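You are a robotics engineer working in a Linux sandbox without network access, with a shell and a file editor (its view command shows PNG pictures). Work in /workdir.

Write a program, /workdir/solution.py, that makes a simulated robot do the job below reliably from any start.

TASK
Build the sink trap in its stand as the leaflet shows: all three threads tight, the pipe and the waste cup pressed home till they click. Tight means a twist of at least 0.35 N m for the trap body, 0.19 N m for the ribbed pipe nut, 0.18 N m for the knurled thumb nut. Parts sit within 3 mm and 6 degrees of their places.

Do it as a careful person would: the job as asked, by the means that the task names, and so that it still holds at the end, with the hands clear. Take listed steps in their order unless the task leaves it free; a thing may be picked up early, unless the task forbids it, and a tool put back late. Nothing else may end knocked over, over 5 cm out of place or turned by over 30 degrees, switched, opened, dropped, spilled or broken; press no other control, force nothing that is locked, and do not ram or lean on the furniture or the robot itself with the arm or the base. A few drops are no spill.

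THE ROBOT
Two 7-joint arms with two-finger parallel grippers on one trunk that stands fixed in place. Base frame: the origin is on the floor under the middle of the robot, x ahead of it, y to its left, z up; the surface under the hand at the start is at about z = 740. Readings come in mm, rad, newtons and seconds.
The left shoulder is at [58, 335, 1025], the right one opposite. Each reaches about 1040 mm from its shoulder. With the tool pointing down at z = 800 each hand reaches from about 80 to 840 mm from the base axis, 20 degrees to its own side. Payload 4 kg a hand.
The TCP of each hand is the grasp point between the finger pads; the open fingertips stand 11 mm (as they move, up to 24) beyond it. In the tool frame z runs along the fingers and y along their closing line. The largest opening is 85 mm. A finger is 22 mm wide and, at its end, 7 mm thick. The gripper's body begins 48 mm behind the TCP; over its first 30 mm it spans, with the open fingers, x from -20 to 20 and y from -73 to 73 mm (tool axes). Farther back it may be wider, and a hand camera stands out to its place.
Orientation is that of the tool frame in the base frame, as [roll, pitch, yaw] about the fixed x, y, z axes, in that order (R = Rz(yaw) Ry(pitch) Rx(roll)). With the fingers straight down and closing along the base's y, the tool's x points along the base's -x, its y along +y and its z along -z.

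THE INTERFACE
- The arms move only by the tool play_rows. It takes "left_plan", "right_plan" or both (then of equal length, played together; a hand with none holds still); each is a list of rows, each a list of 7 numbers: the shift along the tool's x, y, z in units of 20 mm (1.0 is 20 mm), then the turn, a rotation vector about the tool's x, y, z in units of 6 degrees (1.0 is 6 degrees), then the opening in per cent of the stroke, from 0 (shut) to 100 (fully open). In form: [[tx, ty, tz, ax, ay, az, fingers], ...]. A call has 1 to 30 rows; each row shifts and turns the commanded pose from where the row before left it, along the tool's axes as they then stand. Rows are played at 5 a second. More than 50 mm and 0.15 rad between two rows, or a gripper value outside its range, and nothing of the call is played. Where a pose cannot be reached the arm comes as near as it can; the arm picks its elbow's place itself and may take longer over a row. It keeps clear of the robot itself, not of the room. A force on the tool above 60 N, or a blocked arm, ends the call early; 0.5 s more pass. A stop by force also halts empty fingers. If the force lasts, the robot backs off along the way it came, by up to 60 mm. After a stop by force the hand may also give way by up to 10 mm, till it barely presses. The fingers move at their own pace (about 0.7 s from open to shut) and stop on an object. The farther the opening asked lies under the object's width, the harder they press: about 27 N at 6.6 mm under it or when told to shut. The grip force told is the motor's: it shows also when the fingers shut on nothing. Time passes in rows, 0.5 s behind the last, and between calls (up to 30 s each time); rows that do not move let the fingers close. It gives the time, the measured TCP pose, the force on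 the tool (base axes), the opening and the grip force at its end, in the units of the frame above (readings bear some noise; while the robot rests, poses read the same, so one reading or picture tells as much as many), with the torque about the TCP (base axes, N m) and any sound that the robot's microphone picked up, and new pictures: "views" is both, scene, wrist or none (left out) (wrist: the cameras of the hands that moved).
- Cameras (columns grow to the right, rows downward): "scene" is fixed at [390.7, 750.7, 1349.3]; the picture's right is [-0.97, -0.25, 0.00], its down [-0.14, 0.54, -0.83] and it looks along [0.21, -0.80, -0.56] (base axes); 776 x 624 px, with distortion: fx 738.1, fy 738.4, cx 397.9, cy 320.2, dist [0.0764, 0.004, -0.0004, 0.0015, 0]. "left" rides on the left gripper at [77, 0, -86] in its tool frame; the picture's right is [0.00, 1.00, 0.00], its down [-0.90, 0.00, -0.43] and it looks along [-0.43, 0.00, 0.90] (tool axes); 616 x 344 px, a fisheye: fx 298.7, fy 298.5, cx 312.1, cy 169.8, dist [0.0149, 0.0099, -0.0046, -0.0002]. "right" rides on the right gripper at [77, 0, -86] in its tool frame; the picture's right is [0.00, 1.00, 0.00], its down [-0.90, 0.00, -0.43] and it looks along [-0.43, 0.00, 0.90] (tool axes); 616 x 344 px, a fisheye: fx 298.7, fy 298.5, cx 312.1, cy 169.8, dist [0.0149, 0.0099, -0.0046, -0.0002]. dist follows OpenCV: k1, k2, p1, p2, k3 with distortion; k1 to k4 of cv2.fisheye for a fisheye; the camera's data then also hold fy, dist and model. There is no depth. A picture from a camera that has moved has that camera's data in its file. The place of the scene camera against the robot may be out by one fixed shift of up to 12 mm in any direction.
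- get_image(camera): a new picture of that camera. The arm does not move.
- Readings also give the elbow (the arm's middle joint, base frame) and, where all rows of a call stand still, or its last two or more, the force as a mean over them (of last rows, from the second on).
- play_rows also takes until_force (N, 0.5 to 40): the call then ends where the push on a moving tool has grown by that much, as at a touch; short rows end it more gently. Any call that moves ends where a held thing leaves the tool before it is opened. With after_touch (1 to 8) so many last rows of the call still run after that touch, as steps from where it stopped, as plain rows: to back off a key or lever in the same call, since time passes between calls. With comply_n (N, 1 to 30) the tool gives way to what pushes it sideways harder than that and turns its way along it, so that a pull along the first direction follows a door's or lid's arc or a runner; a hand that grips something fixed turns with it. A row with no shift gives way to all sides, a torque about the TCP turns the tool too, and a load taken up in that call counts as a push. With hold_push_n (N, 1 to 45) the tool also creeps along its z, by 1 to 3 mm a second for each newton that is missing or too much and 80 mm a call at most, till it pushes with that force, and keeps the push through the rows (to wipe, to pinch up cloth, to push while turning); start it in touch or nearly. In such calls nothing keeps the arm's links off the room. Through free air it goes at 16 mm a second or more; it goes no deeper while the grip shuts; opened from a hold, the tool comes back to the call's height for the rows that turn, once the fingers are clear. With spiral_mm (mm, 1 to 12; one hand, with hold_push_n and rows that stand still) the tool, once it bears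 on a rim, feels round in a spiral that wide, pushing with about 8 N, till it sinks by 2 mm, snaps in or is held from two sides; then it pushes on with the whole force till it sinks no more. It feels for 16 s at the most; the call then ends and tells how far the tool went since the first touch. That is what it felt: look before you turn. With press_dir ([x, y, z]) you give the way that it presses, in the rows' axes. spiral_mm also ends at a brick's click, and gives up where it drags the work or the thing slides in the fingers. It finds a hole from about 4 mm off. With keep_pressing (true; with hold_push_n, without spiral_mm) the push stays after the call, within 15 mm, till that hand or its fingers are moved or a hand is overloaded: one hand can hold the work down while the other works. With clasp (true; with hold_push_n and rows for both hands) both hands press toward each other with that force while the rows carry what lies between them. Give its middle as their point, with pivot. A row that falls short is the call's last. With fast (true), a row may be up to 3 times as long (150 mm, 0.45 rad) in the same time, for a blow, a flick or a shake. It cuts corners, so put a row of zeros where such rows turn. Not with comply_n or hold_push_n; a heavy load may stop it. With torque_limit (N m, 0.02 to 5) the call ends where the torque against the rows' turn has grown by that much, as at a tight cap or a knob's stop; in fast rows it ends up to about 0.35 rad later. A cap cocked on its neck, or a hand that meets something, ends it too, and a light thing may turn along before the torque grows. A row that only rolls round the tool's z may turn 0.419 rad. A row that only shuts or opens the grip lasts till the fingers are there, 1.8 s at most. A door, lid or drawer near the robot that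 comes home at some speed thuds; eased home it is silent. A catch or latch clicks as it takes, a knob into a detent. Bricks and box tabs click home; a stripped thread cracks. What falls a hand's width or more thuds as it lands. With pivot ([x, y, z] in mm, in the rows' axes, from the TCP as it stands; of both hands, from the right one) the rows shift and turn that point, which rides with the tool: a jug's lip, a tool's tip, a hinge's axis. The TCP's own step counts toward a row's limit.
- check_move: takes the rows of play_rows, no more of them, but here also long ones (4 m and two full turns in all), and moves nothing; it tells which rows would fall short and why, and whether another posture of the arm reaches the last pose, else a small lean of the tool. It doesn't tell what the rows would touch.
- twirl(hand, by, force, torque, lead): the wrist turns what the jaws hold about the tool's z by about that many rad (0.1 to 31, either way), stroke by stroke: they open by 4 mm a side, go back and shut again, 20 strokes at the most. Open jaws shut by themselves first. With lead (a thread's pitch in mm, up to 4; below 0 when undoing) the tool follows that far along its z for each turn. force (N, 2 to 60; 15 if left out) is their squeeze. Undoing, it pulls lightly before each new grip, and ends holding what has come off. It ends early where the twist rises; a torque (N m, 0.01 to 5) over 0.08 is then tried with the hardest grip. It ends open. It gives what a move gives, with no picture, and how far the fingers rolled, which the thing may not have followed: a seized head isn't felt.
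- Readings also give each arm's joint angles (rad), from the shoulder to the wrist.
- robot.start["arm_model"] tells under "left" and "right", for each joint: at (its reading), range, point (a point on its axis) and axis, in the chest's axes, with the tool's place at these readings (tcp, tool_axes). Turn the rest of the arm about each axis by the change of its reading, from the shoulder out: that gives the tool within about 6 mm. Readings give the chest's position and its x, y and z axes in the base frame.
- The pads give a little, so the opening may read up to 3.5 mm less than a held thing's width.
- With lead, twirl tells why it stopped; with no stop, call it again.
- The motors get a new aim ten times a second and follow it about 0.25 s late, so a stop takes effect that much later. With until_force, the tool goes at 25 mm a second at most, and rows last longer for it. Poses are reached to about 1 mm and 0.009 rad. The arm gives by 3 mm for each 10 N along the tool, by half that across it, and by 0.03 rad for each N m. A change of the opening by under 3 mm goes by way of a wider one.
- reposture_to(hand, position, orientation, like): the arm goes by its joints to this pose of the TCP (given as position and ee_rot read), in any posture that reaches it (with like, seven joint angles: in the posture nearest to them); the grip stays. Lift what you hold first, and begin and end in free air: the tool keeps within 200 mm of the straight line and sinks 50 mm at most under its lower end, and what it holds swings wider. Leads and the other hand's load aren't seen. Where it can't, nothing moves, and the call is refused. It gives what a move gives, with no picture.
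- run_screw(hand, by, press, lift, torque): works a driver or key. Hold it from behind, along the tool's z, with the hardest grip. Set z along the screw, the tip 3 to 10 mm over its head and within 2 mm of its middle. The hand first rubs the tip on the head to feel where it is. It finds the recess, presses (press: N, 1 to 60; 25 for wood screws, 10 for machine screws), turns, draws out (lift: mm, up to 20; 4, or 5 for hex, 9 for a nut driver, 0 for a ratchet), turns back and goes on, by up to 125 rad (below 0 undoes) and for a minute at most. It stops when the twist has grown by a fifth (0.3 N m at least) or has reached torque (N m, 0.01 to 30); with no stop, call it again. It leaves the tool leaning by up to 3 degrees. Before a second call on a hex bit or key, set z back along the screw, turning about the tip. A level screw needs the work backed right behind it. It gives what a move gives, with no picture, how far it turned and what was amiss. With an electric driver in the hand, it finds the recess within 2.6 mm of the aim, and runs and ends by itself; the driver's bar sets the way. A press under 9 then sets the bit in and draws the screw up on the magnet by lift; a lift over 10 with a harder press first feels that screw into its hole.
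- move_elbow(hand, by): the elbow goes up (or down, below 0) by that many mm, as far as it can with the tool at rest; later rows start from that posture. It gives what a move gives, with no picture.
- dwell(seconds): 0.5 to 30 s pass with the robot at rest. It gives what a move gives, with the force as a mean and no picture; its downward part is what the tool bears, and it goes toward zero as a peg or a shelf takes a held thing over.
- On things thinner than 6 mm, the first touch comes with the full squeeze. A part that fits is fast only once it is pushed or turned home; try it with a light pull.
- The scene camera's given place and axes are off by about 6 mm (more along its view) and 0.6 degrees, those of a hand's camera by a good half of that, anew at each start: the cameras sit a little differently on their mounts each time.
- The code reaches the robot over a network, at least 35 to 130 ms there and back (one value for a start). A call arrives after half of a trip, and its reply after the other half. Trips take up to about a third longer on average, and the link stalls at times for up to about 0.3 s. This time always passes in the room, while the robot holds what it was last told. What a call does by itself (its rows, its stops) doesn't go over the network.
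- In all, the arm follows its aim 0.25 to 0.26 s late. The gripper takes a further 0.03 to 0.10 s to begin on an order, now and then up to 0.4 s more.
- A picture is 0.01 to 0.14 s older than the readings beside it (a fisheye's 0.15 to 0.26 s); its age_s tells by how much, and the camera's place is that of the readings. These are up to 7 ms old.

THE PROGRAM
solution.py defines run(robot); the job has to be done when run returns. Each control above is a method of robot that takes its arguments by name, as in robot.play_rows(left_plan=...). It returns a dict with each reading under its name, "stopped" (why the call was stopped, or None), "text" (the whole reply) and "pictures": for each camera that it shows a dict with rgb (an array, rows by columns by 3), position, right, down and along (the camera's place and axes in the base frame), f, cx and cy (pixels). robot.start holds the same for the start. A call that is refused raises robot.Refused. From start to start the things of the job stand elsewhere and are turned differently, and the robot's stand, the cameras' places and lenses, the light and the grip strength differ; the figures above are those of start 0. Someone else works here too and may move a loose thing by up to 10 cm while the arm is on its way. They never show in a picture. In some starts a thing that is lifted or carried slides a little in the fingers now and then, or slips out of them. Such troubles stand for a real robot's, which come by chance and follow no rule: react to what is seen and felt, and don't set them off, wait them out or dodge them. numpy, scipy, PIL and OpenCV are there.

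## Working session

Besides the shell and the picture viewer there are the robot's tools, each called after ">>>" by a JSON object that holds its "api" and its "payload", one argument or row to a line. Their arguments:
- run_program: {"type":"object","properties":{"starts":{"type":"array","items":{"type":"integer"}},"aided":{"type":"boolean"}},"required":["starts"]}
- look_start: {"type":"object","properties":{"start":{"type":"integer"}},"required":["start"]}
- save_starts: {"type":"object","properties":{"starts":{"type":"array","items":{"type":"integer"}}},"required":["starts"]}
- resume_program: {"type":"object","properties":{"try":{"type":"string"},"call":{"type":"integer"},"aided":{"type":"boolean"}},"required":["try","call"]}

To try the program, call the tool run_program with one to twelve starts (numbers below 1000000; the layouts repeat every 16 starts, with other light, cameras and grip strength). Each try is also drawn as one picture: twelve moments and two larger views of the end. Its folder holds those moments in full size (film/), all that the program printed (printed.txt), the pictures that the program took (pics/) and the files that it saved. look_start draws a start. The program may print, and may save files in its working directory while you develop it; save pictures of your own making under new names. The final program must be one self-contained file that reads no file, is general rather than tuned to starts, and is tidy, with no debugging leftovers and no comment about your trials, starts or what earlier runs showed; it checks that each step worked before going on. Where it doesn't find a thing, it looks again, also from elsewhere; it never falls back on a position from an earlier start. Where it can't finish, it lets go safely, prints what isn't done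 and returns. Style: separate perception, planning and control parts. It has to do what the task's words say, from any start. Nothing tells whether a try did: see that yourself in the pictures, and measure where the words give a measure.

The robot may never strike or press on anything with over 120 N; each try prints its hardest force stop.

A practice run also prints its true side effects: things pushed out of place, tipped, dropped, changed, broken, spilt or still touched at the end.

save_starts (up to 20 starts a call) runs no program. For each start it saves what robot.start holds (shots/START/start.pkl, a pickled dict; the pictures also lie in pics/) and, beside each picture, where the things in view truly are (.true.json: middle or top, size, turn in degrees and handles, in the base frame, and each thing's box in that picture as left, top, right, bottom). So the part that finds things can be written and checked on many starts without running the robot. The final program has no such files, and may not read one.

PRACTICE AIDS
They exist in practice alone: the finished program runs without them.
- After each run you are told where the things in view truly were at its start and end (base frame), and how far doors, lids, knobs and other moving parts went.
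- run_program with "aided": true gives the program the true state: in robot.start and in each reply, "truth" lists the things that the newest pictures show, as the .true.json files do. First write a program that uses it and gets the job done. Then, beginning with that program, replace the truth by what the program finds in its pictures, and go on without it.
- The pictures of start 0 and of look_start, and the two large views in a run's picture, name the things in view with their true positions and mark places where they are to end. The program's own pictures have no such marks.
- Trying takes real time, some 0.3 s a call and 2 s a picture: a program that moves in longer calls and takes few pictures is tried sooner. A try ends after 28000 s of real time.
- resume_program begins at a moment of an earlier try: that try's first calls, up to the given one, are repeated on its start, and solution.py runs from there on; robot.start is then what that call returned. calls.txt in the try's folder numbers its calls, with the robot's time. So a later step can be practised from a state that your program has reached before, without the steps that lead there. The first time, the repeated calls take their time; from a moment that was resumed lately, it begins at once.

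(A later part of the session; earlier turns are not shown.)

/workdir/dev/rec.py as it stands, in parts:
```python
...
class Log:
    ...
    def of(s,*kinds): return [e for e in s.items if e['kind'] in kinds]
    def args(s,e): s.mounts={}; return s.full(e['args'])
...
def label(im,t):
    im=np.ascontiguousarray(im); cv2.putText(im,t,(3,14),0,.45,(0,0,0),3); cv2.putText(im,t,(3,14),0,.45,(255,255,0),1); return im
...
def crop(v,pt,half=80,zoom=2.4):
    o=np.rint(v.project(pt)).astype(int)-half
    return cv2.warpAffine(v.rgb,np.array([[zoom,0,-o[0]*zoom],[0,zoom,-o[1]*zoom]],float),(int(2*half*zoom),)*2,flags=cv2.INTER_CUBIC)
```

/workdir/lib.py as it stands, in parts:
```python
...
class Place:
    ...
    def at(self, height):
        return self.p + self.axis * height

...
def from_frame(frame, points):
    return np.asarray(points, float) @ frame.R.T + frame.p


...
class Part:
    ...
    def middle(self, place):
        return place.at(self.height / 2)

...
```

```bash
cd /workdir; for s in 0 3 7 11; do echo "--- $s"; grep -E "seal|gasket" runs/033_start$s/trace.txt | grep -E "lifted|gripped|lined up|released|tamp|in hand|seated|put on" | sed -E 's/([0-9]\.[0-9])[0-9]{3,}/\1/g; s/  +/ /g; s/\[ /[/g; s/ \]/]/g' | cut -c1-150 | head -32; done; cat dev/rec.py
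```

```text
--- 0
 151 #72 == put on the bowl seal
 170 #84 gripped bowl seal 26.5 26.3 [-0.5 -1. -0.3] [-1. 0.7 1.2]
 170 #85 > lifted bowl seal L([706.4 120.2 787.5] t0.1 y-0) err [1.4 -0.8 -0.5] T(705 121 z787-792 t0 y-91)
 173 #87 in hand bowl seal score 0.02 slide 11.8 end 39.9
 179 #92 > lined up bowl seal L([561.6 -2.2 835.9] t0.1 y-15) err [1.6 -1.2 -0.1] T(560 -1 z836-841 t0 y-106)
 187 #99 > released bowl seal None err T(559 -4 z815-838 t15 y-106)
 195 #105 tamp bowl seal 0.5 [-1.5 -0.1 4.4] 50.6
 196 #106 > tamped bowl seal L([561.5 -1.7 817.] t0.0 y0) err [2.5 2.3 -8.] T(559 -4 z815-838 t15 y-106)
 205 #111 tamp bowl seal 8.5 [0.1 0. 0.6] 50.2
 206 #112 > tamped bowl seal L([561.5 -1.7 817.] t0.0 y0) err [1.5 1.3 -6.] T(560 -3 z815-835 t13 y-106)
 206 #112 > put on bowl seal L([561.5 -1.7 817.] t0.0 y0) err [1.5 1.3 -6.] T(560 -3 z815-835 t13 y-106)
 208 #114 seated bowl seal [0.1 0. 1.3] tilt 2.1 edges 0.60/99
 829 #473 == put on the pipe seal
 851 #485 gripped pipe seal 18.1 26.8 [-0.3 -0.3 0.6] [-0.7 0. -0.2]
 853 #486 > lifted pipe seal L([746.4 -190.7 787.7] t0.4 y0) err [0.5 0.3 -0.3] T(746 -191 z787-794 t1 y-90)
 857 #488 in hand pipe seal score 0.46 slide -0.2 end 20.4
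 860 #490 > lined up pipe seal L([560.7 -0.5 950.6] t0.2 y30) err [0.7 0.5 -0.4] T(560 -1 z950-957 t0 y-60)
 867 #496 > released pipe seal None err T(560 -1 z889-895 t0 y-65)
 879 #502 tamp pipe seal -0.0 [-0.3 0.3 1.] 32.8
 880 #503 > tamped pipe seal L([561. -0.7 889.] t0.0 y0) err [1. 0.3 0.] T(560 -1 z889-895 t0 y-65)
 880 #503 > put on pipe seal L([561. -0.7 889.] t0.0 y0) err [1. 0.3 0.] T(560 -1 z889-895 t0 y-65)
 881 #505 seated pipe seal [-0.5 0.2 0.4] tilt 1.6 edges 0.84/58
1111 #622 == put on the sink gasket
1132 #634 gripped sink gasket 27.4 26.0 [-0.3 -0.1 -0.1] [0. 0. 0.9]
1133 #635 > lifted sink gasket L([652.2 -310. 789.1] t0.1 y-0) err [1.2 0. -0.7] T(651 -310 z789-794 t1 y-90)
1136 #637 in hand sink gasket score -0.07 slide 11.8 end 38.7
1142 #642 > lined up sink gasket L([562.2 -0.7 982.7] t0.5 y30) err [1.1 0.3 -0.1] T(561 -1 z982-988 t1 y-60)
1148 #646 > released sink gasket None err T(560 0 z967-974 t2 y-60)
1157 #654 > tamped sink gasket L([562.2 -0.7 967.] t0.0 y0) err [1.2 1.3 -0.8] T(561 -2 z967-972 t0 y-59)
1167 #660 > tamped sink gasket L([562.2 -0.7 967.] t0.0 y0) err [0.2 0.3 -0.8] T(562 -1 z967-972 t0 y-59)
1167 #660 > put on sink gasket L([562.2 -0.7 967.] t0.0 y0) err [0.2 0.3 -0.8] T(562 -1 z967-972 t0 y-59)
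1169 #662 seated sink gasket [0.5 0.3 0.8] tilt 1.1 edges 0.87/137
--- 3
 220 #110 PRINT Not done: put on the bowl; put on the bowl seal; put on the trap body; tighten the trap body; turn the outlet along the stand; put on 
--- 7
 152 #73 == put on the bowl seal
 168 #82 gripped bowl seal 26.7 33.4 [0.1 -0.3 0.4] [-0.2 0.2 1.8]
 169 #83 > lifted bowl seal L([703.3 119.3 787.7] t0.2 y-0) err [-0.7 0.3 -0.3] T(704 119 z786-795 t4 y-90)
 174 #85 in hand bowl seal score -0.17 slide 1.8 end 30.3
 177 #88 > lined up bowl seal L([423.9 -119.6 828.8] t0.2 y-30) err [-1.1 0.4 -1.2] T(425 -120 z828-836 t3 y-121)
 182 #92 > released bowl seal None err T(424 -120 z810-814 t0 y-122)
 189 #98 tamp bowl seal 0.2 [-0.4 1. 1.] 50.4
 190 #99 > tamped bowl seal L([423.9 -119.6 810.] t0.0 y0) err [-1.1 0.4 0.] T(425 -120 z810-814 t0 y-123)
 197 #102 tamp bowl seal -0.0 [-0.7 0.2 4.5] 50.2
 198 #103 > tamped bowl seal L([423.9 -119.6 810.] t0.0 y0) err [-1.1 0.4 0.] T(425 -120 z810-814 t0 y-122)
 198 #103 > put on bowl seal L([423.9 -119.6 810.] t0.0 y0) err [-1.1 0.4 0.] T(425 -120 z810-814 t0 y-122)
 200 #105 seated bowl seal [0. 0.5 -0.4] tilt 1.2 edges 0.90/98
 401 #219 == put on the pipe seal
 423 #232 gripped pipe seal 18.2 30.7 [0.4 -0.2 0.4] [0.7 0. 3.1]
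 424 #233 > lifted pipe seal L([741.9 -190.1 786.] t0.1 y-0) err [-2.1 -0.1 0.] T(744 -190 z786-792 t0 y-90)
 428 #235 in hand pipe seal score 1.08 slide -0.8 end 20.4
 431 #238 > lined up pipe seal L([422.9 -120.5 943.5] t0.2 y30) err [-1.1 -0.5 0.5] T(424 -120 z943-950 t1 y-60)
 435 #242 > released pipe seal None err T(424 -120 z923-943 t18 y-60)
 440 #246 tamp pipe seal 51.8 [0. -0.2 1.] 32.7
 440 #247 > tamped pipe seal L([423.4 -120.4 882.] t0.0 y0) err [-0.6 -0.4 -48.] T(424 -120 z923-943 t17 y-59)
 440 #247 > put on pipe seal L([423.4 -120.4 882.] t0.0 y0) err [-0.6 -0.4 -48.] T(424 -120 z923-943 t17 y-59)
 442 #249 seated pipe seal [-1.3 -1. 0.1] tilt 0.7 edges 0.36/53
 646 #358 == put on the sink gasket
 662 #367 gripped sink gasket 26.7 33.2 [-0.1 0.5 0.1] [-1. 0.5 3.2]
 662 #368 > lifted sink gasket L([647.1 -309.4 788.8] t0.4 y0) err [-1.9 -0.4 0.1] T(649 -309 z788-795 t2 y-90)
 666 #370 in hand sink gasket score 0.72 slide -2.2 end 30.1
 671 #375 > lined up sink gasket L([423.3 -119.6 975.6] t0.3 y30) err [-2.8 -1.6 -1.2] T(426 -118 z974-984 t5 y-61)
 679 #382 > released sink gasket None err T(423 -114 z959-970 t6 y-61)
 690 #389 > tamped sink gasket L([423.3 -119.7 960.] t0.0 y0) err [-5.7 -5.7 -1.8] T(429 -114 z958-971 t6 y-52)
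 705 #396 > tamped sink gasket L([423.3 -119.7 960.] t0.0 y0) err [-3.7 -4.7 -1.8] T(427 -115 z958-971 t6 y-52)
 705 #396 > put on sink gasket L([423.3 -119.7 960.] t0.0 y0) err [-3.7 -4.7 -1.8] T(427 -115 z958-971 t6 y-52)
 709 #399 seated sink gasket [1.9 5.4 3.] tilt 3.2 edges 0.77/148
--- 11
 260 #144 == put on the bowl seal
 274 #153 gripped bowl seal 26.1 40.2 [0.1 0.4 0.3] [-0.1 0.1 -0.1]
 275 #154 > lifted bowl seal L([655.2 171.2 786.9] t0.2 y-0) err [1.2 0.2 -0.1] T(654 171 z787-792 t1 y-91)
 277 #156 in hand bowl seal score 0.19 slide 11.8 end 40.2
 282 #161 > lined up bowl seal L([527.1 17.5 835.9] t0.0 y-15) err [1.1 -0.5 -0.1] T(526 18 z836-841 t1 y-106)
 289 #167 > released bowl seal None err T(526 19 z815-836 t14 y-105)
 294 #171 tamp bowl seal 0.0 [-1.2 0.7 5.4] 50.3
 295 #172 > tamped bowl seal L([527.2 17.3 817.] t0.0 y0) err [0.2 0.3 0.] T(527 17 z817-821 t0 y-107)
 302 #175 tamp bowl seal 0.0 [0.7 0.2 4.6] 50.3
 303 #176 > tamped bowl seal L([527.2 17.3 817.] t0.0 y0) err [1.2 0.3 0.] T(526 17 z817-821 t0 y-107)
 303 #176 > put on bowl seal L([527.2 17.3 817.] t0.0 y0) err [1.2 0.3 0.] T(526 17 z817-821 t0 y-107)
 305 #178 seated bowl seal [0.1 0.2 -0.2] tilt 0.3 edges 0.87/97
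 517 #285 == put on the pipe seal
 538 #297 gripped pipe seal 17.9 36.3 [-0.5 0.7 0.3] [-0.2 -0.2 0.6]
 539 #298 > lifted pipe seal L([697.9 -140.1 788.5] t0.1 y0) err [1.9 -0.1 0.5] T(696 -140 z788-795 t0 y-90)
 544 #300 in hand pipe seal score 0.32 slide -0.8 end 20.4
 548 #304 > lined up pipe seal L([528.1 18.4 950.5] t0.4 y30) err [1.1 0.4 0.5] T(527 18 z950-957 t0 y-60)
 552 #308 > released pipe seal None err T(526 18 z889-895 t0 y-65)
 562 #313 tamp pipe seal -0.2 [-0.7 0.3 5.3] 32.8
 563 #314 > tamped pipe seal L([528. 18.3 889.] t0.0 y0) err [2. 0.3 0.] T(526 18 z889-895 t0 y-65)
 563 #314 > put on pipe seal L([528. 18.3 889.] t0.0 y0) err [2. 0.3 0.] T(526 18 z889-895 t0 y-65)
 565 #316 seated pipe seal [-0.7 -0.3 0.1] tilt 2.8 edges 0.69/59
 686 #384 PRINT Not done: put on the pipe nut; tighten the pipe nut; put on the waste cup; put on the sink gasket; put on the waste flange; put on the
import sys,pickle; sys.path[:0]=['/workdir','/workdir/dev']
import lib; from lib import *
from data import overlay,mont
np.set_printoptions(precision=1,suppress=True,linewidth=220)
class Log:
    def __init__(s,run):
        s.run=run; s.items=[]; s.pics={}
        with open(f'/workdir/runs/{run}/log.pkl','rb') as f:
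            while True:
                try: e=pickle.load(f)
                except EOFError: break
                if e['kind']=='picture': s.pics[e['number']]=e
                else: s.items.append(e)
    def of(s,*kinds): return [e for e in s.items if e['kind'] in kinds]
    def args(s,e): s.mounts={}; return s.full(e['args'])
    def out(s,e): return s.full(e['out'])
    def full(s,x):
        if isinstance(x,tuple):
            k=x[0]
            if k=='part': return part_named(x[1])
            if k=='place': return Place(x[1],x[2])
            if k=='pose': return Pose(*x[1:])
            if k=='room': return Room(x[1],s.full(x[2]))
            if k=='view':
                p=s.pics[x[1]]; m=s.mounts.setdefault(x[5],Mount()); m.set(x[2]); v=View(dict(p['data'],rgb=cv2.imdecode(p['png'],1)),m,s.full(x[3]),x[4]); v.number=x[1]; v.camera_name=x[5]; return v
            if k=='world':
                w=World(); w.room=s.full(x[2]); w.places=dict(map(tuple,s.full(x[3]))); w.built=s.full(x[4]); w.site=s.full(x[5])
                for a,d in zip(w.arms,x[1]): a.pose,a.opening,a.asked,a.part,a.hold=s.full(d[2]),d[3],d[4],s.full(d[5]),s.full(d[6])
                return w
        if isinstance(x,list): return [s.full(y) for y in x]
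        return x
def label(im,t):
    im=np.ascontiguousarray(im); cv2.putText(im,t,(3,14),0,.45,(0,0,0),3); cv2.putText(im,t,(3,14),0,.45,(255,255,0),1); return im
def tru(e,part): DEV.truth=e['truth']; return truly(part)
def terr(e,part,place): DEV.truth=e['truth']; return part.middle(place)-true_middle(part)
def crop(v,pt,half=80,zoom=2.4):
    o=np.rint(v.project(pt)).astype(int)-half
    return cv2.warpAffine(v.rgb,np.array([[zoom,0,-o[0]*zoom],[0,zoom,-o[1]*zoom]],float),(int(2*half*zoom),)*2,flags=cv2.INTER_CUBIC)
```

```bash
cd /workdir; cat > w/s1.py <<'E'
import sys; sys.path[:0]=['/workdir/dev']
from rec import *
ims=[]
for run in ('033_start0','033_start7'):
    L=Log(run)
    for e in L.of('find_in_hand'):
        v,part,hold=L.args(e)
        if part.is_seal: ims.append(label(crop(v,from_frame(v.tool,part.middle(hold)),100,2),run+' '+part.name))
    for e in L.of('find_seated'):
        v,part,place,oth=L.args(e)
        if part.is_seal: ims.append(label(crop(v,place.at(20),100,2),run+' '+part.name))
cv2.imwrite('w/o.png',np.vstack([np.hstack(ims[k:k+3]) for k in range(0,12,3)])[...,::-1])
E
python3 w/s1.py
```

```text
(no output)
```

View /workdir/w/o.png

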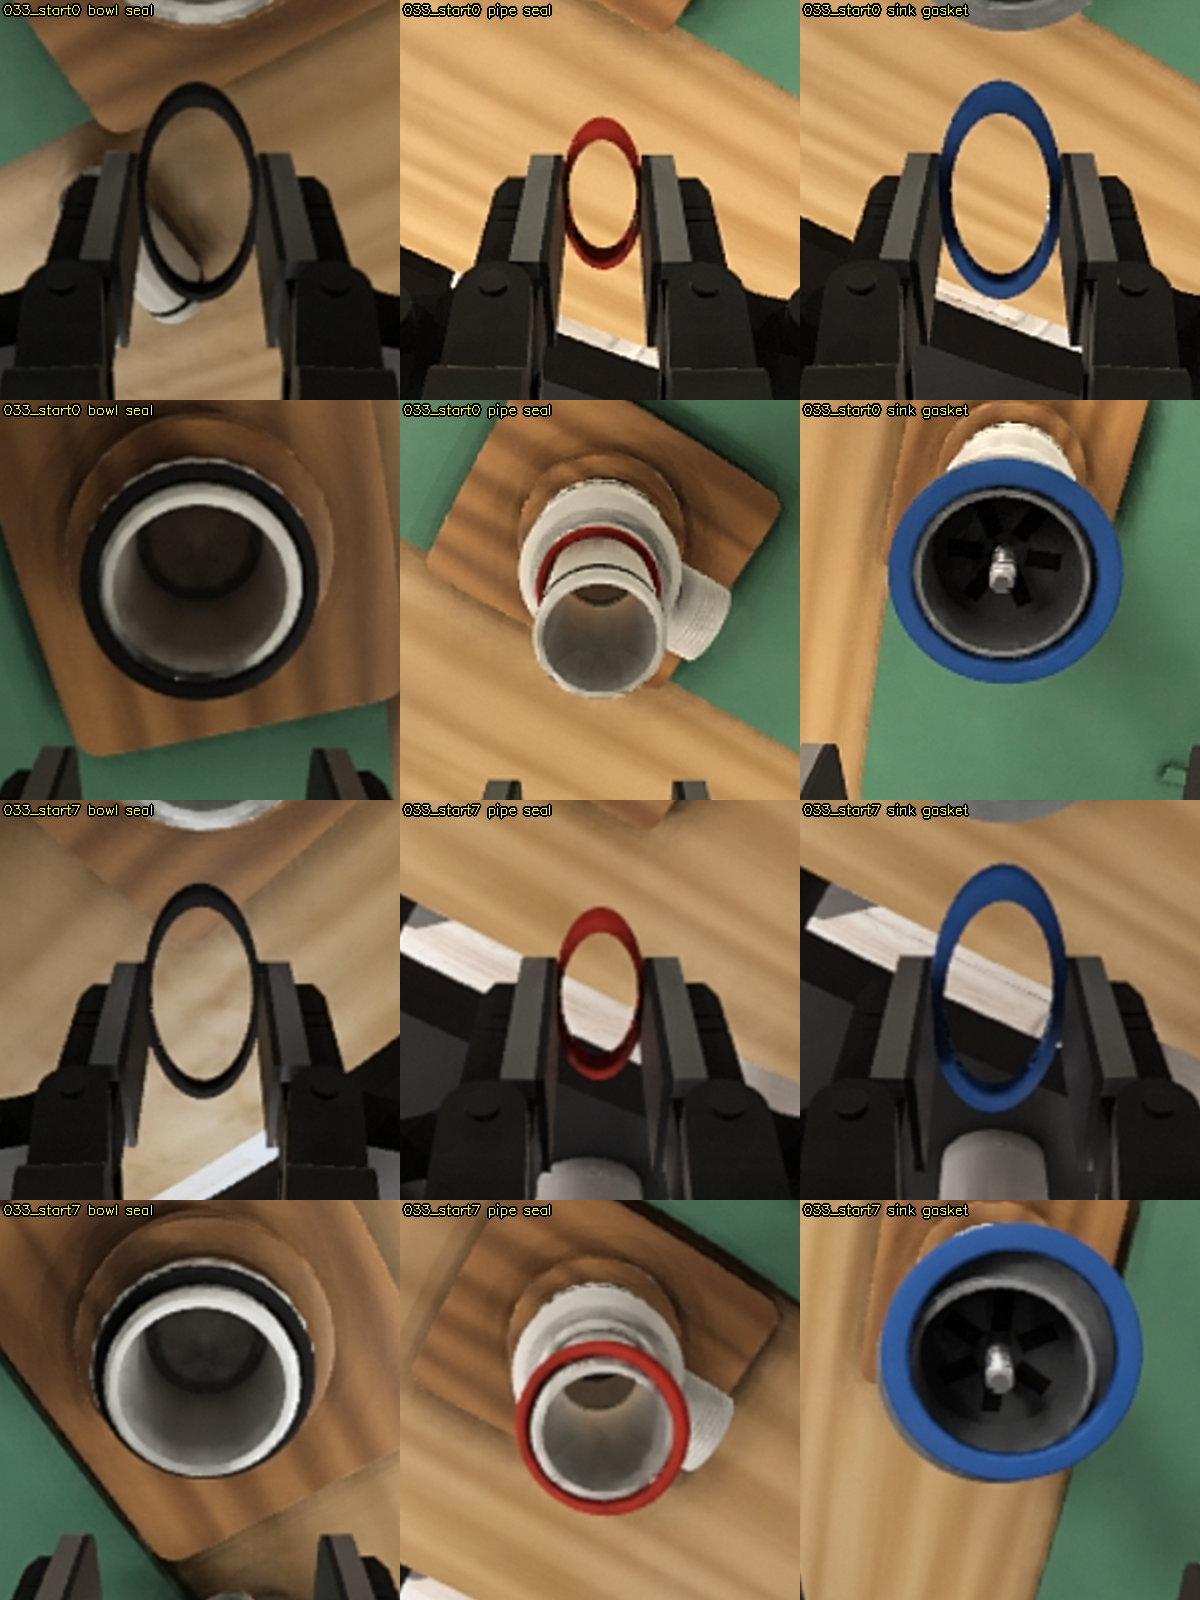

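```bash
cd /workdir; for s in 0 7 11; do echo "--- $s"; awk '/== put on the pipe nut/{f=1} /== put on the waste cup/{f=0} f' runs/033_start$s/trace.txt | grep -E "first touch|inserted|stroke|put on pipe nut|shut|!|lined up pipe nut|in hand" | sed -E 's/([0-9]\.[0-9])[0-9]{3,}/\1/g; s/  +/ /g; s/\[ /[/g; s/ \]/]/g' | cut -c1-160 | head -24; done;  echo; for s in 0 7; do echo "--- $s"; awk '/== put on the thumb nut/{f=1} f' runs/033_start$s/trace.txt | grep -E "first touch|inserted|stroke|put on thumb|!|pressed|holding" | sed -E 's/([0-9]\.[0-9])[0-9]{3,}/\1/g; s/  +/ /g; s/\[ /[/g; s/ \]/]/g' | cut -c1-160 | head -24; done
```

```text
--- 0
 886 #507 ! ['taken']
 888 #509 ! ['taken']
 901 #517 ! ['taken']
 901 #517 in hand pipe nut [-0.5 0. 0.3] [-0. -0.8 -0.] edges 0.53
 906 #521 > lined up pipe nut L([561.1 -0.8 949.9] t0.5 y30) err [1.1 0.3 -0.4] T(560 -1 z950-970 t1 y-52)
 913 #522 first touch [0.1 0.5 13.1] [-1. -0.5 0.7] []
 913 #522 inserted pipe nut gap 5.9 [-1. -0.5 0.7] []
 915 #524 > put on pipe nut L([561. -0.7 887.2] t0.0 y30) err [1. 0.3 -0.1] T(560 -1 z888-907 t0 y-52)
 917 #526 ! ['taken']
 948 #543 ! ['taken']
 962 #549 shut 48.9 26.3 [0.3 -0.1 -0.2] [0.1 0. 0.] []
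 970 #550 stroke 275/275 False dz -2.0 [-2.8 0. 2.7] [0.1 0.3 0.] 48.9 [] T(561 -1 z886-905 t0 y35)
 978 #553 shut 48.7 26.7 [0. -0.1 0.] [0. 0. 0.] []
 985 #554 stroke 270/270 False dz -2.0 [-1.4 1.4 2.8] [-0. 0.3 0.] 48.7 [] T(562 -2 z884-903 t0 y125)
 996 #560 shut 49.0 27.1 [-0.3 -0.5 2.5] [0. 0. 0.] []
1004 #561 stroke 266/266 False dz -1.8 [-1.5 -0.1 3.3] [-0.1 0.3 0.1] 49.0 [] T(562 -2 z882-902 t0 y-141)
1012 #564 shut 48.8 26.8 [0.1 0.1 2.9] [-0.1 0. 0.] []
1018 #565 stroke 211/211 False dz -0.9 [-3.4 -1.5 2.] [-0.3 0.2 0.] 48.8 [] T(563 -1 z881-901 t1 y8)
1029 #572 shut 48.9 26.8 [0.4 -1.1 -0.3] [0.1 -0. -0.1] []
1036 #573 stroke 90/90 False dz -0.6 [-3.5 -3.1 1.9] [-0. 0.2 0.1] 48.9 [] T(563 0 z880-900 t1 y-82)
1040 #574 stroke 44/90 True dz 0.0 [-0.1 0. 0.3] [-0.1 -0. -0.2] 48.9 [] T(563 0 z880-900 t1 y-125)
--- 7
 445 #251 ! ['taken']
 447 #253 ! ['taken']
 457 #259 ! ['taken']
 457 #259 in hand pipe nut [-0.1 -0.4 0.4] [0.1 -1. -0.] edges 0.59
 463 #264 > lined up pipe nut L([422.9 -120.4 943.2] t0.1 y15) err [-1.1 -0.5 -0.1] T(424 -120 z943-963 t1 y-86)
 466 #265 first touch [0.8 -0.3 51.1] [-0.3 0.6 0.6] []
 466 #265 inserted pipe nut gap 43.9 [-0.3 0.6 0.6] []
 468 #268 ! ['taken']
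 468 #268 in hand pipe nut [-0.2 -0.1 -0.] [-0. 0. -0.] edges 0.59
 469 #269 > lined up pipe nut L([423. -120.3 943.9] t0.2 y15) err [-1.1 -0.4 -0.5] T(424 -120 z944-964 t1 y-86)
 473 #270 first touch [-0.2 -0.5 50.] [1.7 -0.2 1.1] []
 473 #270 inserted pipe nut gap 42.8 [1.7 -0.2 1.1] []
 475 #273 ! ['taken']
 475 #273 in hand pipe nut [-0.5 0.1 -0.1] [-0.1 -0.1 0.] edges 0.60
 479 #277 > lined up pipe nut L([424.5 -120.2 943.9] t0.3 y15) err [-1.6 -0.2 -0.4] T(426 -120 z944-964 t1 y-86)
 482 #278 first touch [0.7 -0.2 50.1] [-0.4 -0.5 0.9] []
 482 #278 inserted pipe nut gap 42.9 [-0.4 -0.5 0.9] []
 485 #281 ! ['taken']
 485 #281 in hand pipe nut [0.6 -0.1 -0.] [-0. -0.1 -0.] edges 0.59
 488 #284 > lined up pipe nut L([421.5 -119.9 943.5] t0.3 y15) err [-1.5 0.1 0.1] T(423 -120 z943-964 t1 y-86)
 496 #286 first touch [1.4 0.1 7.8] [-0.6 1.1 0.1] []
 496 #286 inserted pipe nut gap 0.6 [-0.6 1.1 0.1] []
 498 #288 > put on pipe nut L([423.3 -120. 880.2] t0.0 y15) err [-1.7 -1. -0.1] T(425 -119 z881-900 t0 y-86)
 500 #290 ! ['taken']
--- 11
 569 #318 ! ['taken']
 570 #320 ! ['taken']
 586 #331 ! ['taken']
 586 #331 in hand pipe nut [-0.3 0.6 -0.1] [-0.1 -1.7 -0.] edges 0.44
 592 #336 > lined up pipe nut L([527.8 17.7 950.1] t0.2 y30) err [1.8 0.7 0.7] T(526 17 z949-969 t1 y1)
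 598 #337 first touch [-0.8 -0.1 14.] [0.1 0.6 0.] []
 598 #337 inserted pipe nut gap 6.8 [0.1 0.6 0.] []
 601 #340 ! ['taken']
 601 #340 in hand pipe nut [0.3 0.4 -0.3] [-0.1 0.1 -0.] edges 0.43
 606 #345 > lined up pipe nut L([528.1 18. 951.1] t0.3 y30) err [2. -0.1 1.8] T(526 18 z949-969 t1 y1)
 613 #346 first touch [-0.5 -0.6 14.] [0.4 -0.1 -2.3] []
 613 #346 inserted pipe nut gap 6.8 [0.4 -0.1 -2.3] []
 616 #349 ! ['taken']
 616 #349 in hand pipe nut [-1.2 0.1 1.4] [-0.1 -0.5 -0.] edges 0.22
 619 #351 ! ['taken']
 619 #351 in hand pipe nut [-5.2 0.2 1.2] [0.1 -16.8 -0.] edges 0.24
 625 #353 ! ['taken']
 625 #353 in hand pipe nut [-4.1 -0.2 1.8] [-0. -16.1 0.] edges 0.22
 633 #358 ! ['taken']
 633 #358 in hand pipe nut [-1.1 0.1 1.2] [-0.1 -0.3 -0.] edges 0.23
 637 #360 ! ['taken']
 637 #360 in hand pipe nut [-5.1 0.2 1.2] [0.1 -16.8 -0.] edges 0.23
 643 #362 ! ['taken']
 643 #362 in hand pipe nut [-4.5 -0.2 4.4] [-0.1 -12.2 0.] edges 0.22

--- 0
1213 #691 ! ['taken']
1214 #693 ! ['taken']
1230 #703 ! ['taken']
1238 #709 first touch [0.3 -0.9 4.6] [-0.4 0. 0.1] []
1238 #709 inserted thumb nut gap -1.4 [-0.4 0. 0.1] []
1240 #711 > put on thumb nut L([562.8 -0.8 969.] t0.0 y-0) err [1.8 0.2 0.5] T(561 -1 z969-1000 t0 y110)
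1242 #713 ! ['taken']
1257 #720 holding 56.0 [-0.4 -0.3 -0.6]
1260 #722 ! ['taken']
1279 #728 stroke 275/275 False dz -0.9 [-1.4 -1. 2.1] [-0. 0.1 0.] 27.9 [] T(563 -1 z968-999 t1 y-165)
1296 #733 stroke 275/275 False dz -0.9 [-3.4 -0.6 2.8] [-0. 0. 0.] 27.3 [] T(563 -2 z967-999 t1 y-80)
1314 #740 stroke 275/275 False dz -0.9 [-2. 0.6 2.5] [-0. 0.1 0.] 28.0 [] T(563 -2 z967-998 t0 y6)
1332 #746 stroke 275/275 False dz -0.9 [-3.1 0. 2.9] [0.1 0.2 0.] 28.1 [] T(563 -2 z966-997 t0 y91)
1349 #752 stroke 275/275 False dz -0.8 [-2.4 0.3 2.8] [0.1 0.2 -0.1] 27.3 [] T(563 -1 z965-996 t0 y176)
1367 #758 stroke 275/275 False dz -0.7 [-1.8 0.6 2.8] [0. 0.1 -0.] 27.4 [] T(563 -2 z964-995 t0 y-99)
1383 #763 stroke 274/275 False dz -0.7 [-2.4 0.8 1.9] [0. 0.2 0.] 27.9 [] T(563 -2 z964-995 t0 y-13)
1397 #768 stroke 172/172 False dz -0.2 [-2. -2. 1.3] [-0.1 0. 0.] 27.9 [] T(563 -1 z963-994 t1 y175)
1406 #769 stroke 89/90 True dz -0.5 [-0.7 -1.5 1.1] [-0. -0. -0.2] 27.3 [] T(563 -1 z963-994 t0 y97)
1420 #777 ! ['taken']
1423 #779 ! ['taken']
1432 #781 pressed -0.6 [0. -0.5 0.4] []
--- 7
 765 #440 ! ['taken']
 766 #442 ! ['taken']
 777 #447 ! ['stopped in row 18 (right hand): the held thing left the tool; the commanded pose is now the measured one']
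 790 #455 ! ['taken']
 790 #456 ! ['taken']
 792 #458 ! ['taken']
 792 #459 ! ['taken']
 798 #461 ! ['taken']
 798 #462 ! ['taken']
 801 #464 ! ['taken']
 801 #465 ! ['taken']
 812 #468 ! ['taken']
 814 #470 ! ['taken']
 823 #476 ! ['taken']
 838 #485 ! ['taken']
 839 #487 ! ['taken']
 852 #497 ! ['taken']
 861 #504 ! ['taken']
 862 #506 ! ['taken']
 874 #513 ! ['taken']
 878 #516 ! ['heard: pop']
 878 #516 first touch [-0.6 0.7 4.7] [-0.3 -0.3 0.9] ['heard: pop']
 878 #516 inserted thumb nut gap -1.3 [-0.3 -0.3 0.9] ['heard: pop']
 880 #518 > put on thumb nut L([424.2 -120.1 962.] t0.0 y-134) err [-0.8 0.9 0.5] T(425 -121 z962-993 t0 y-88)
```

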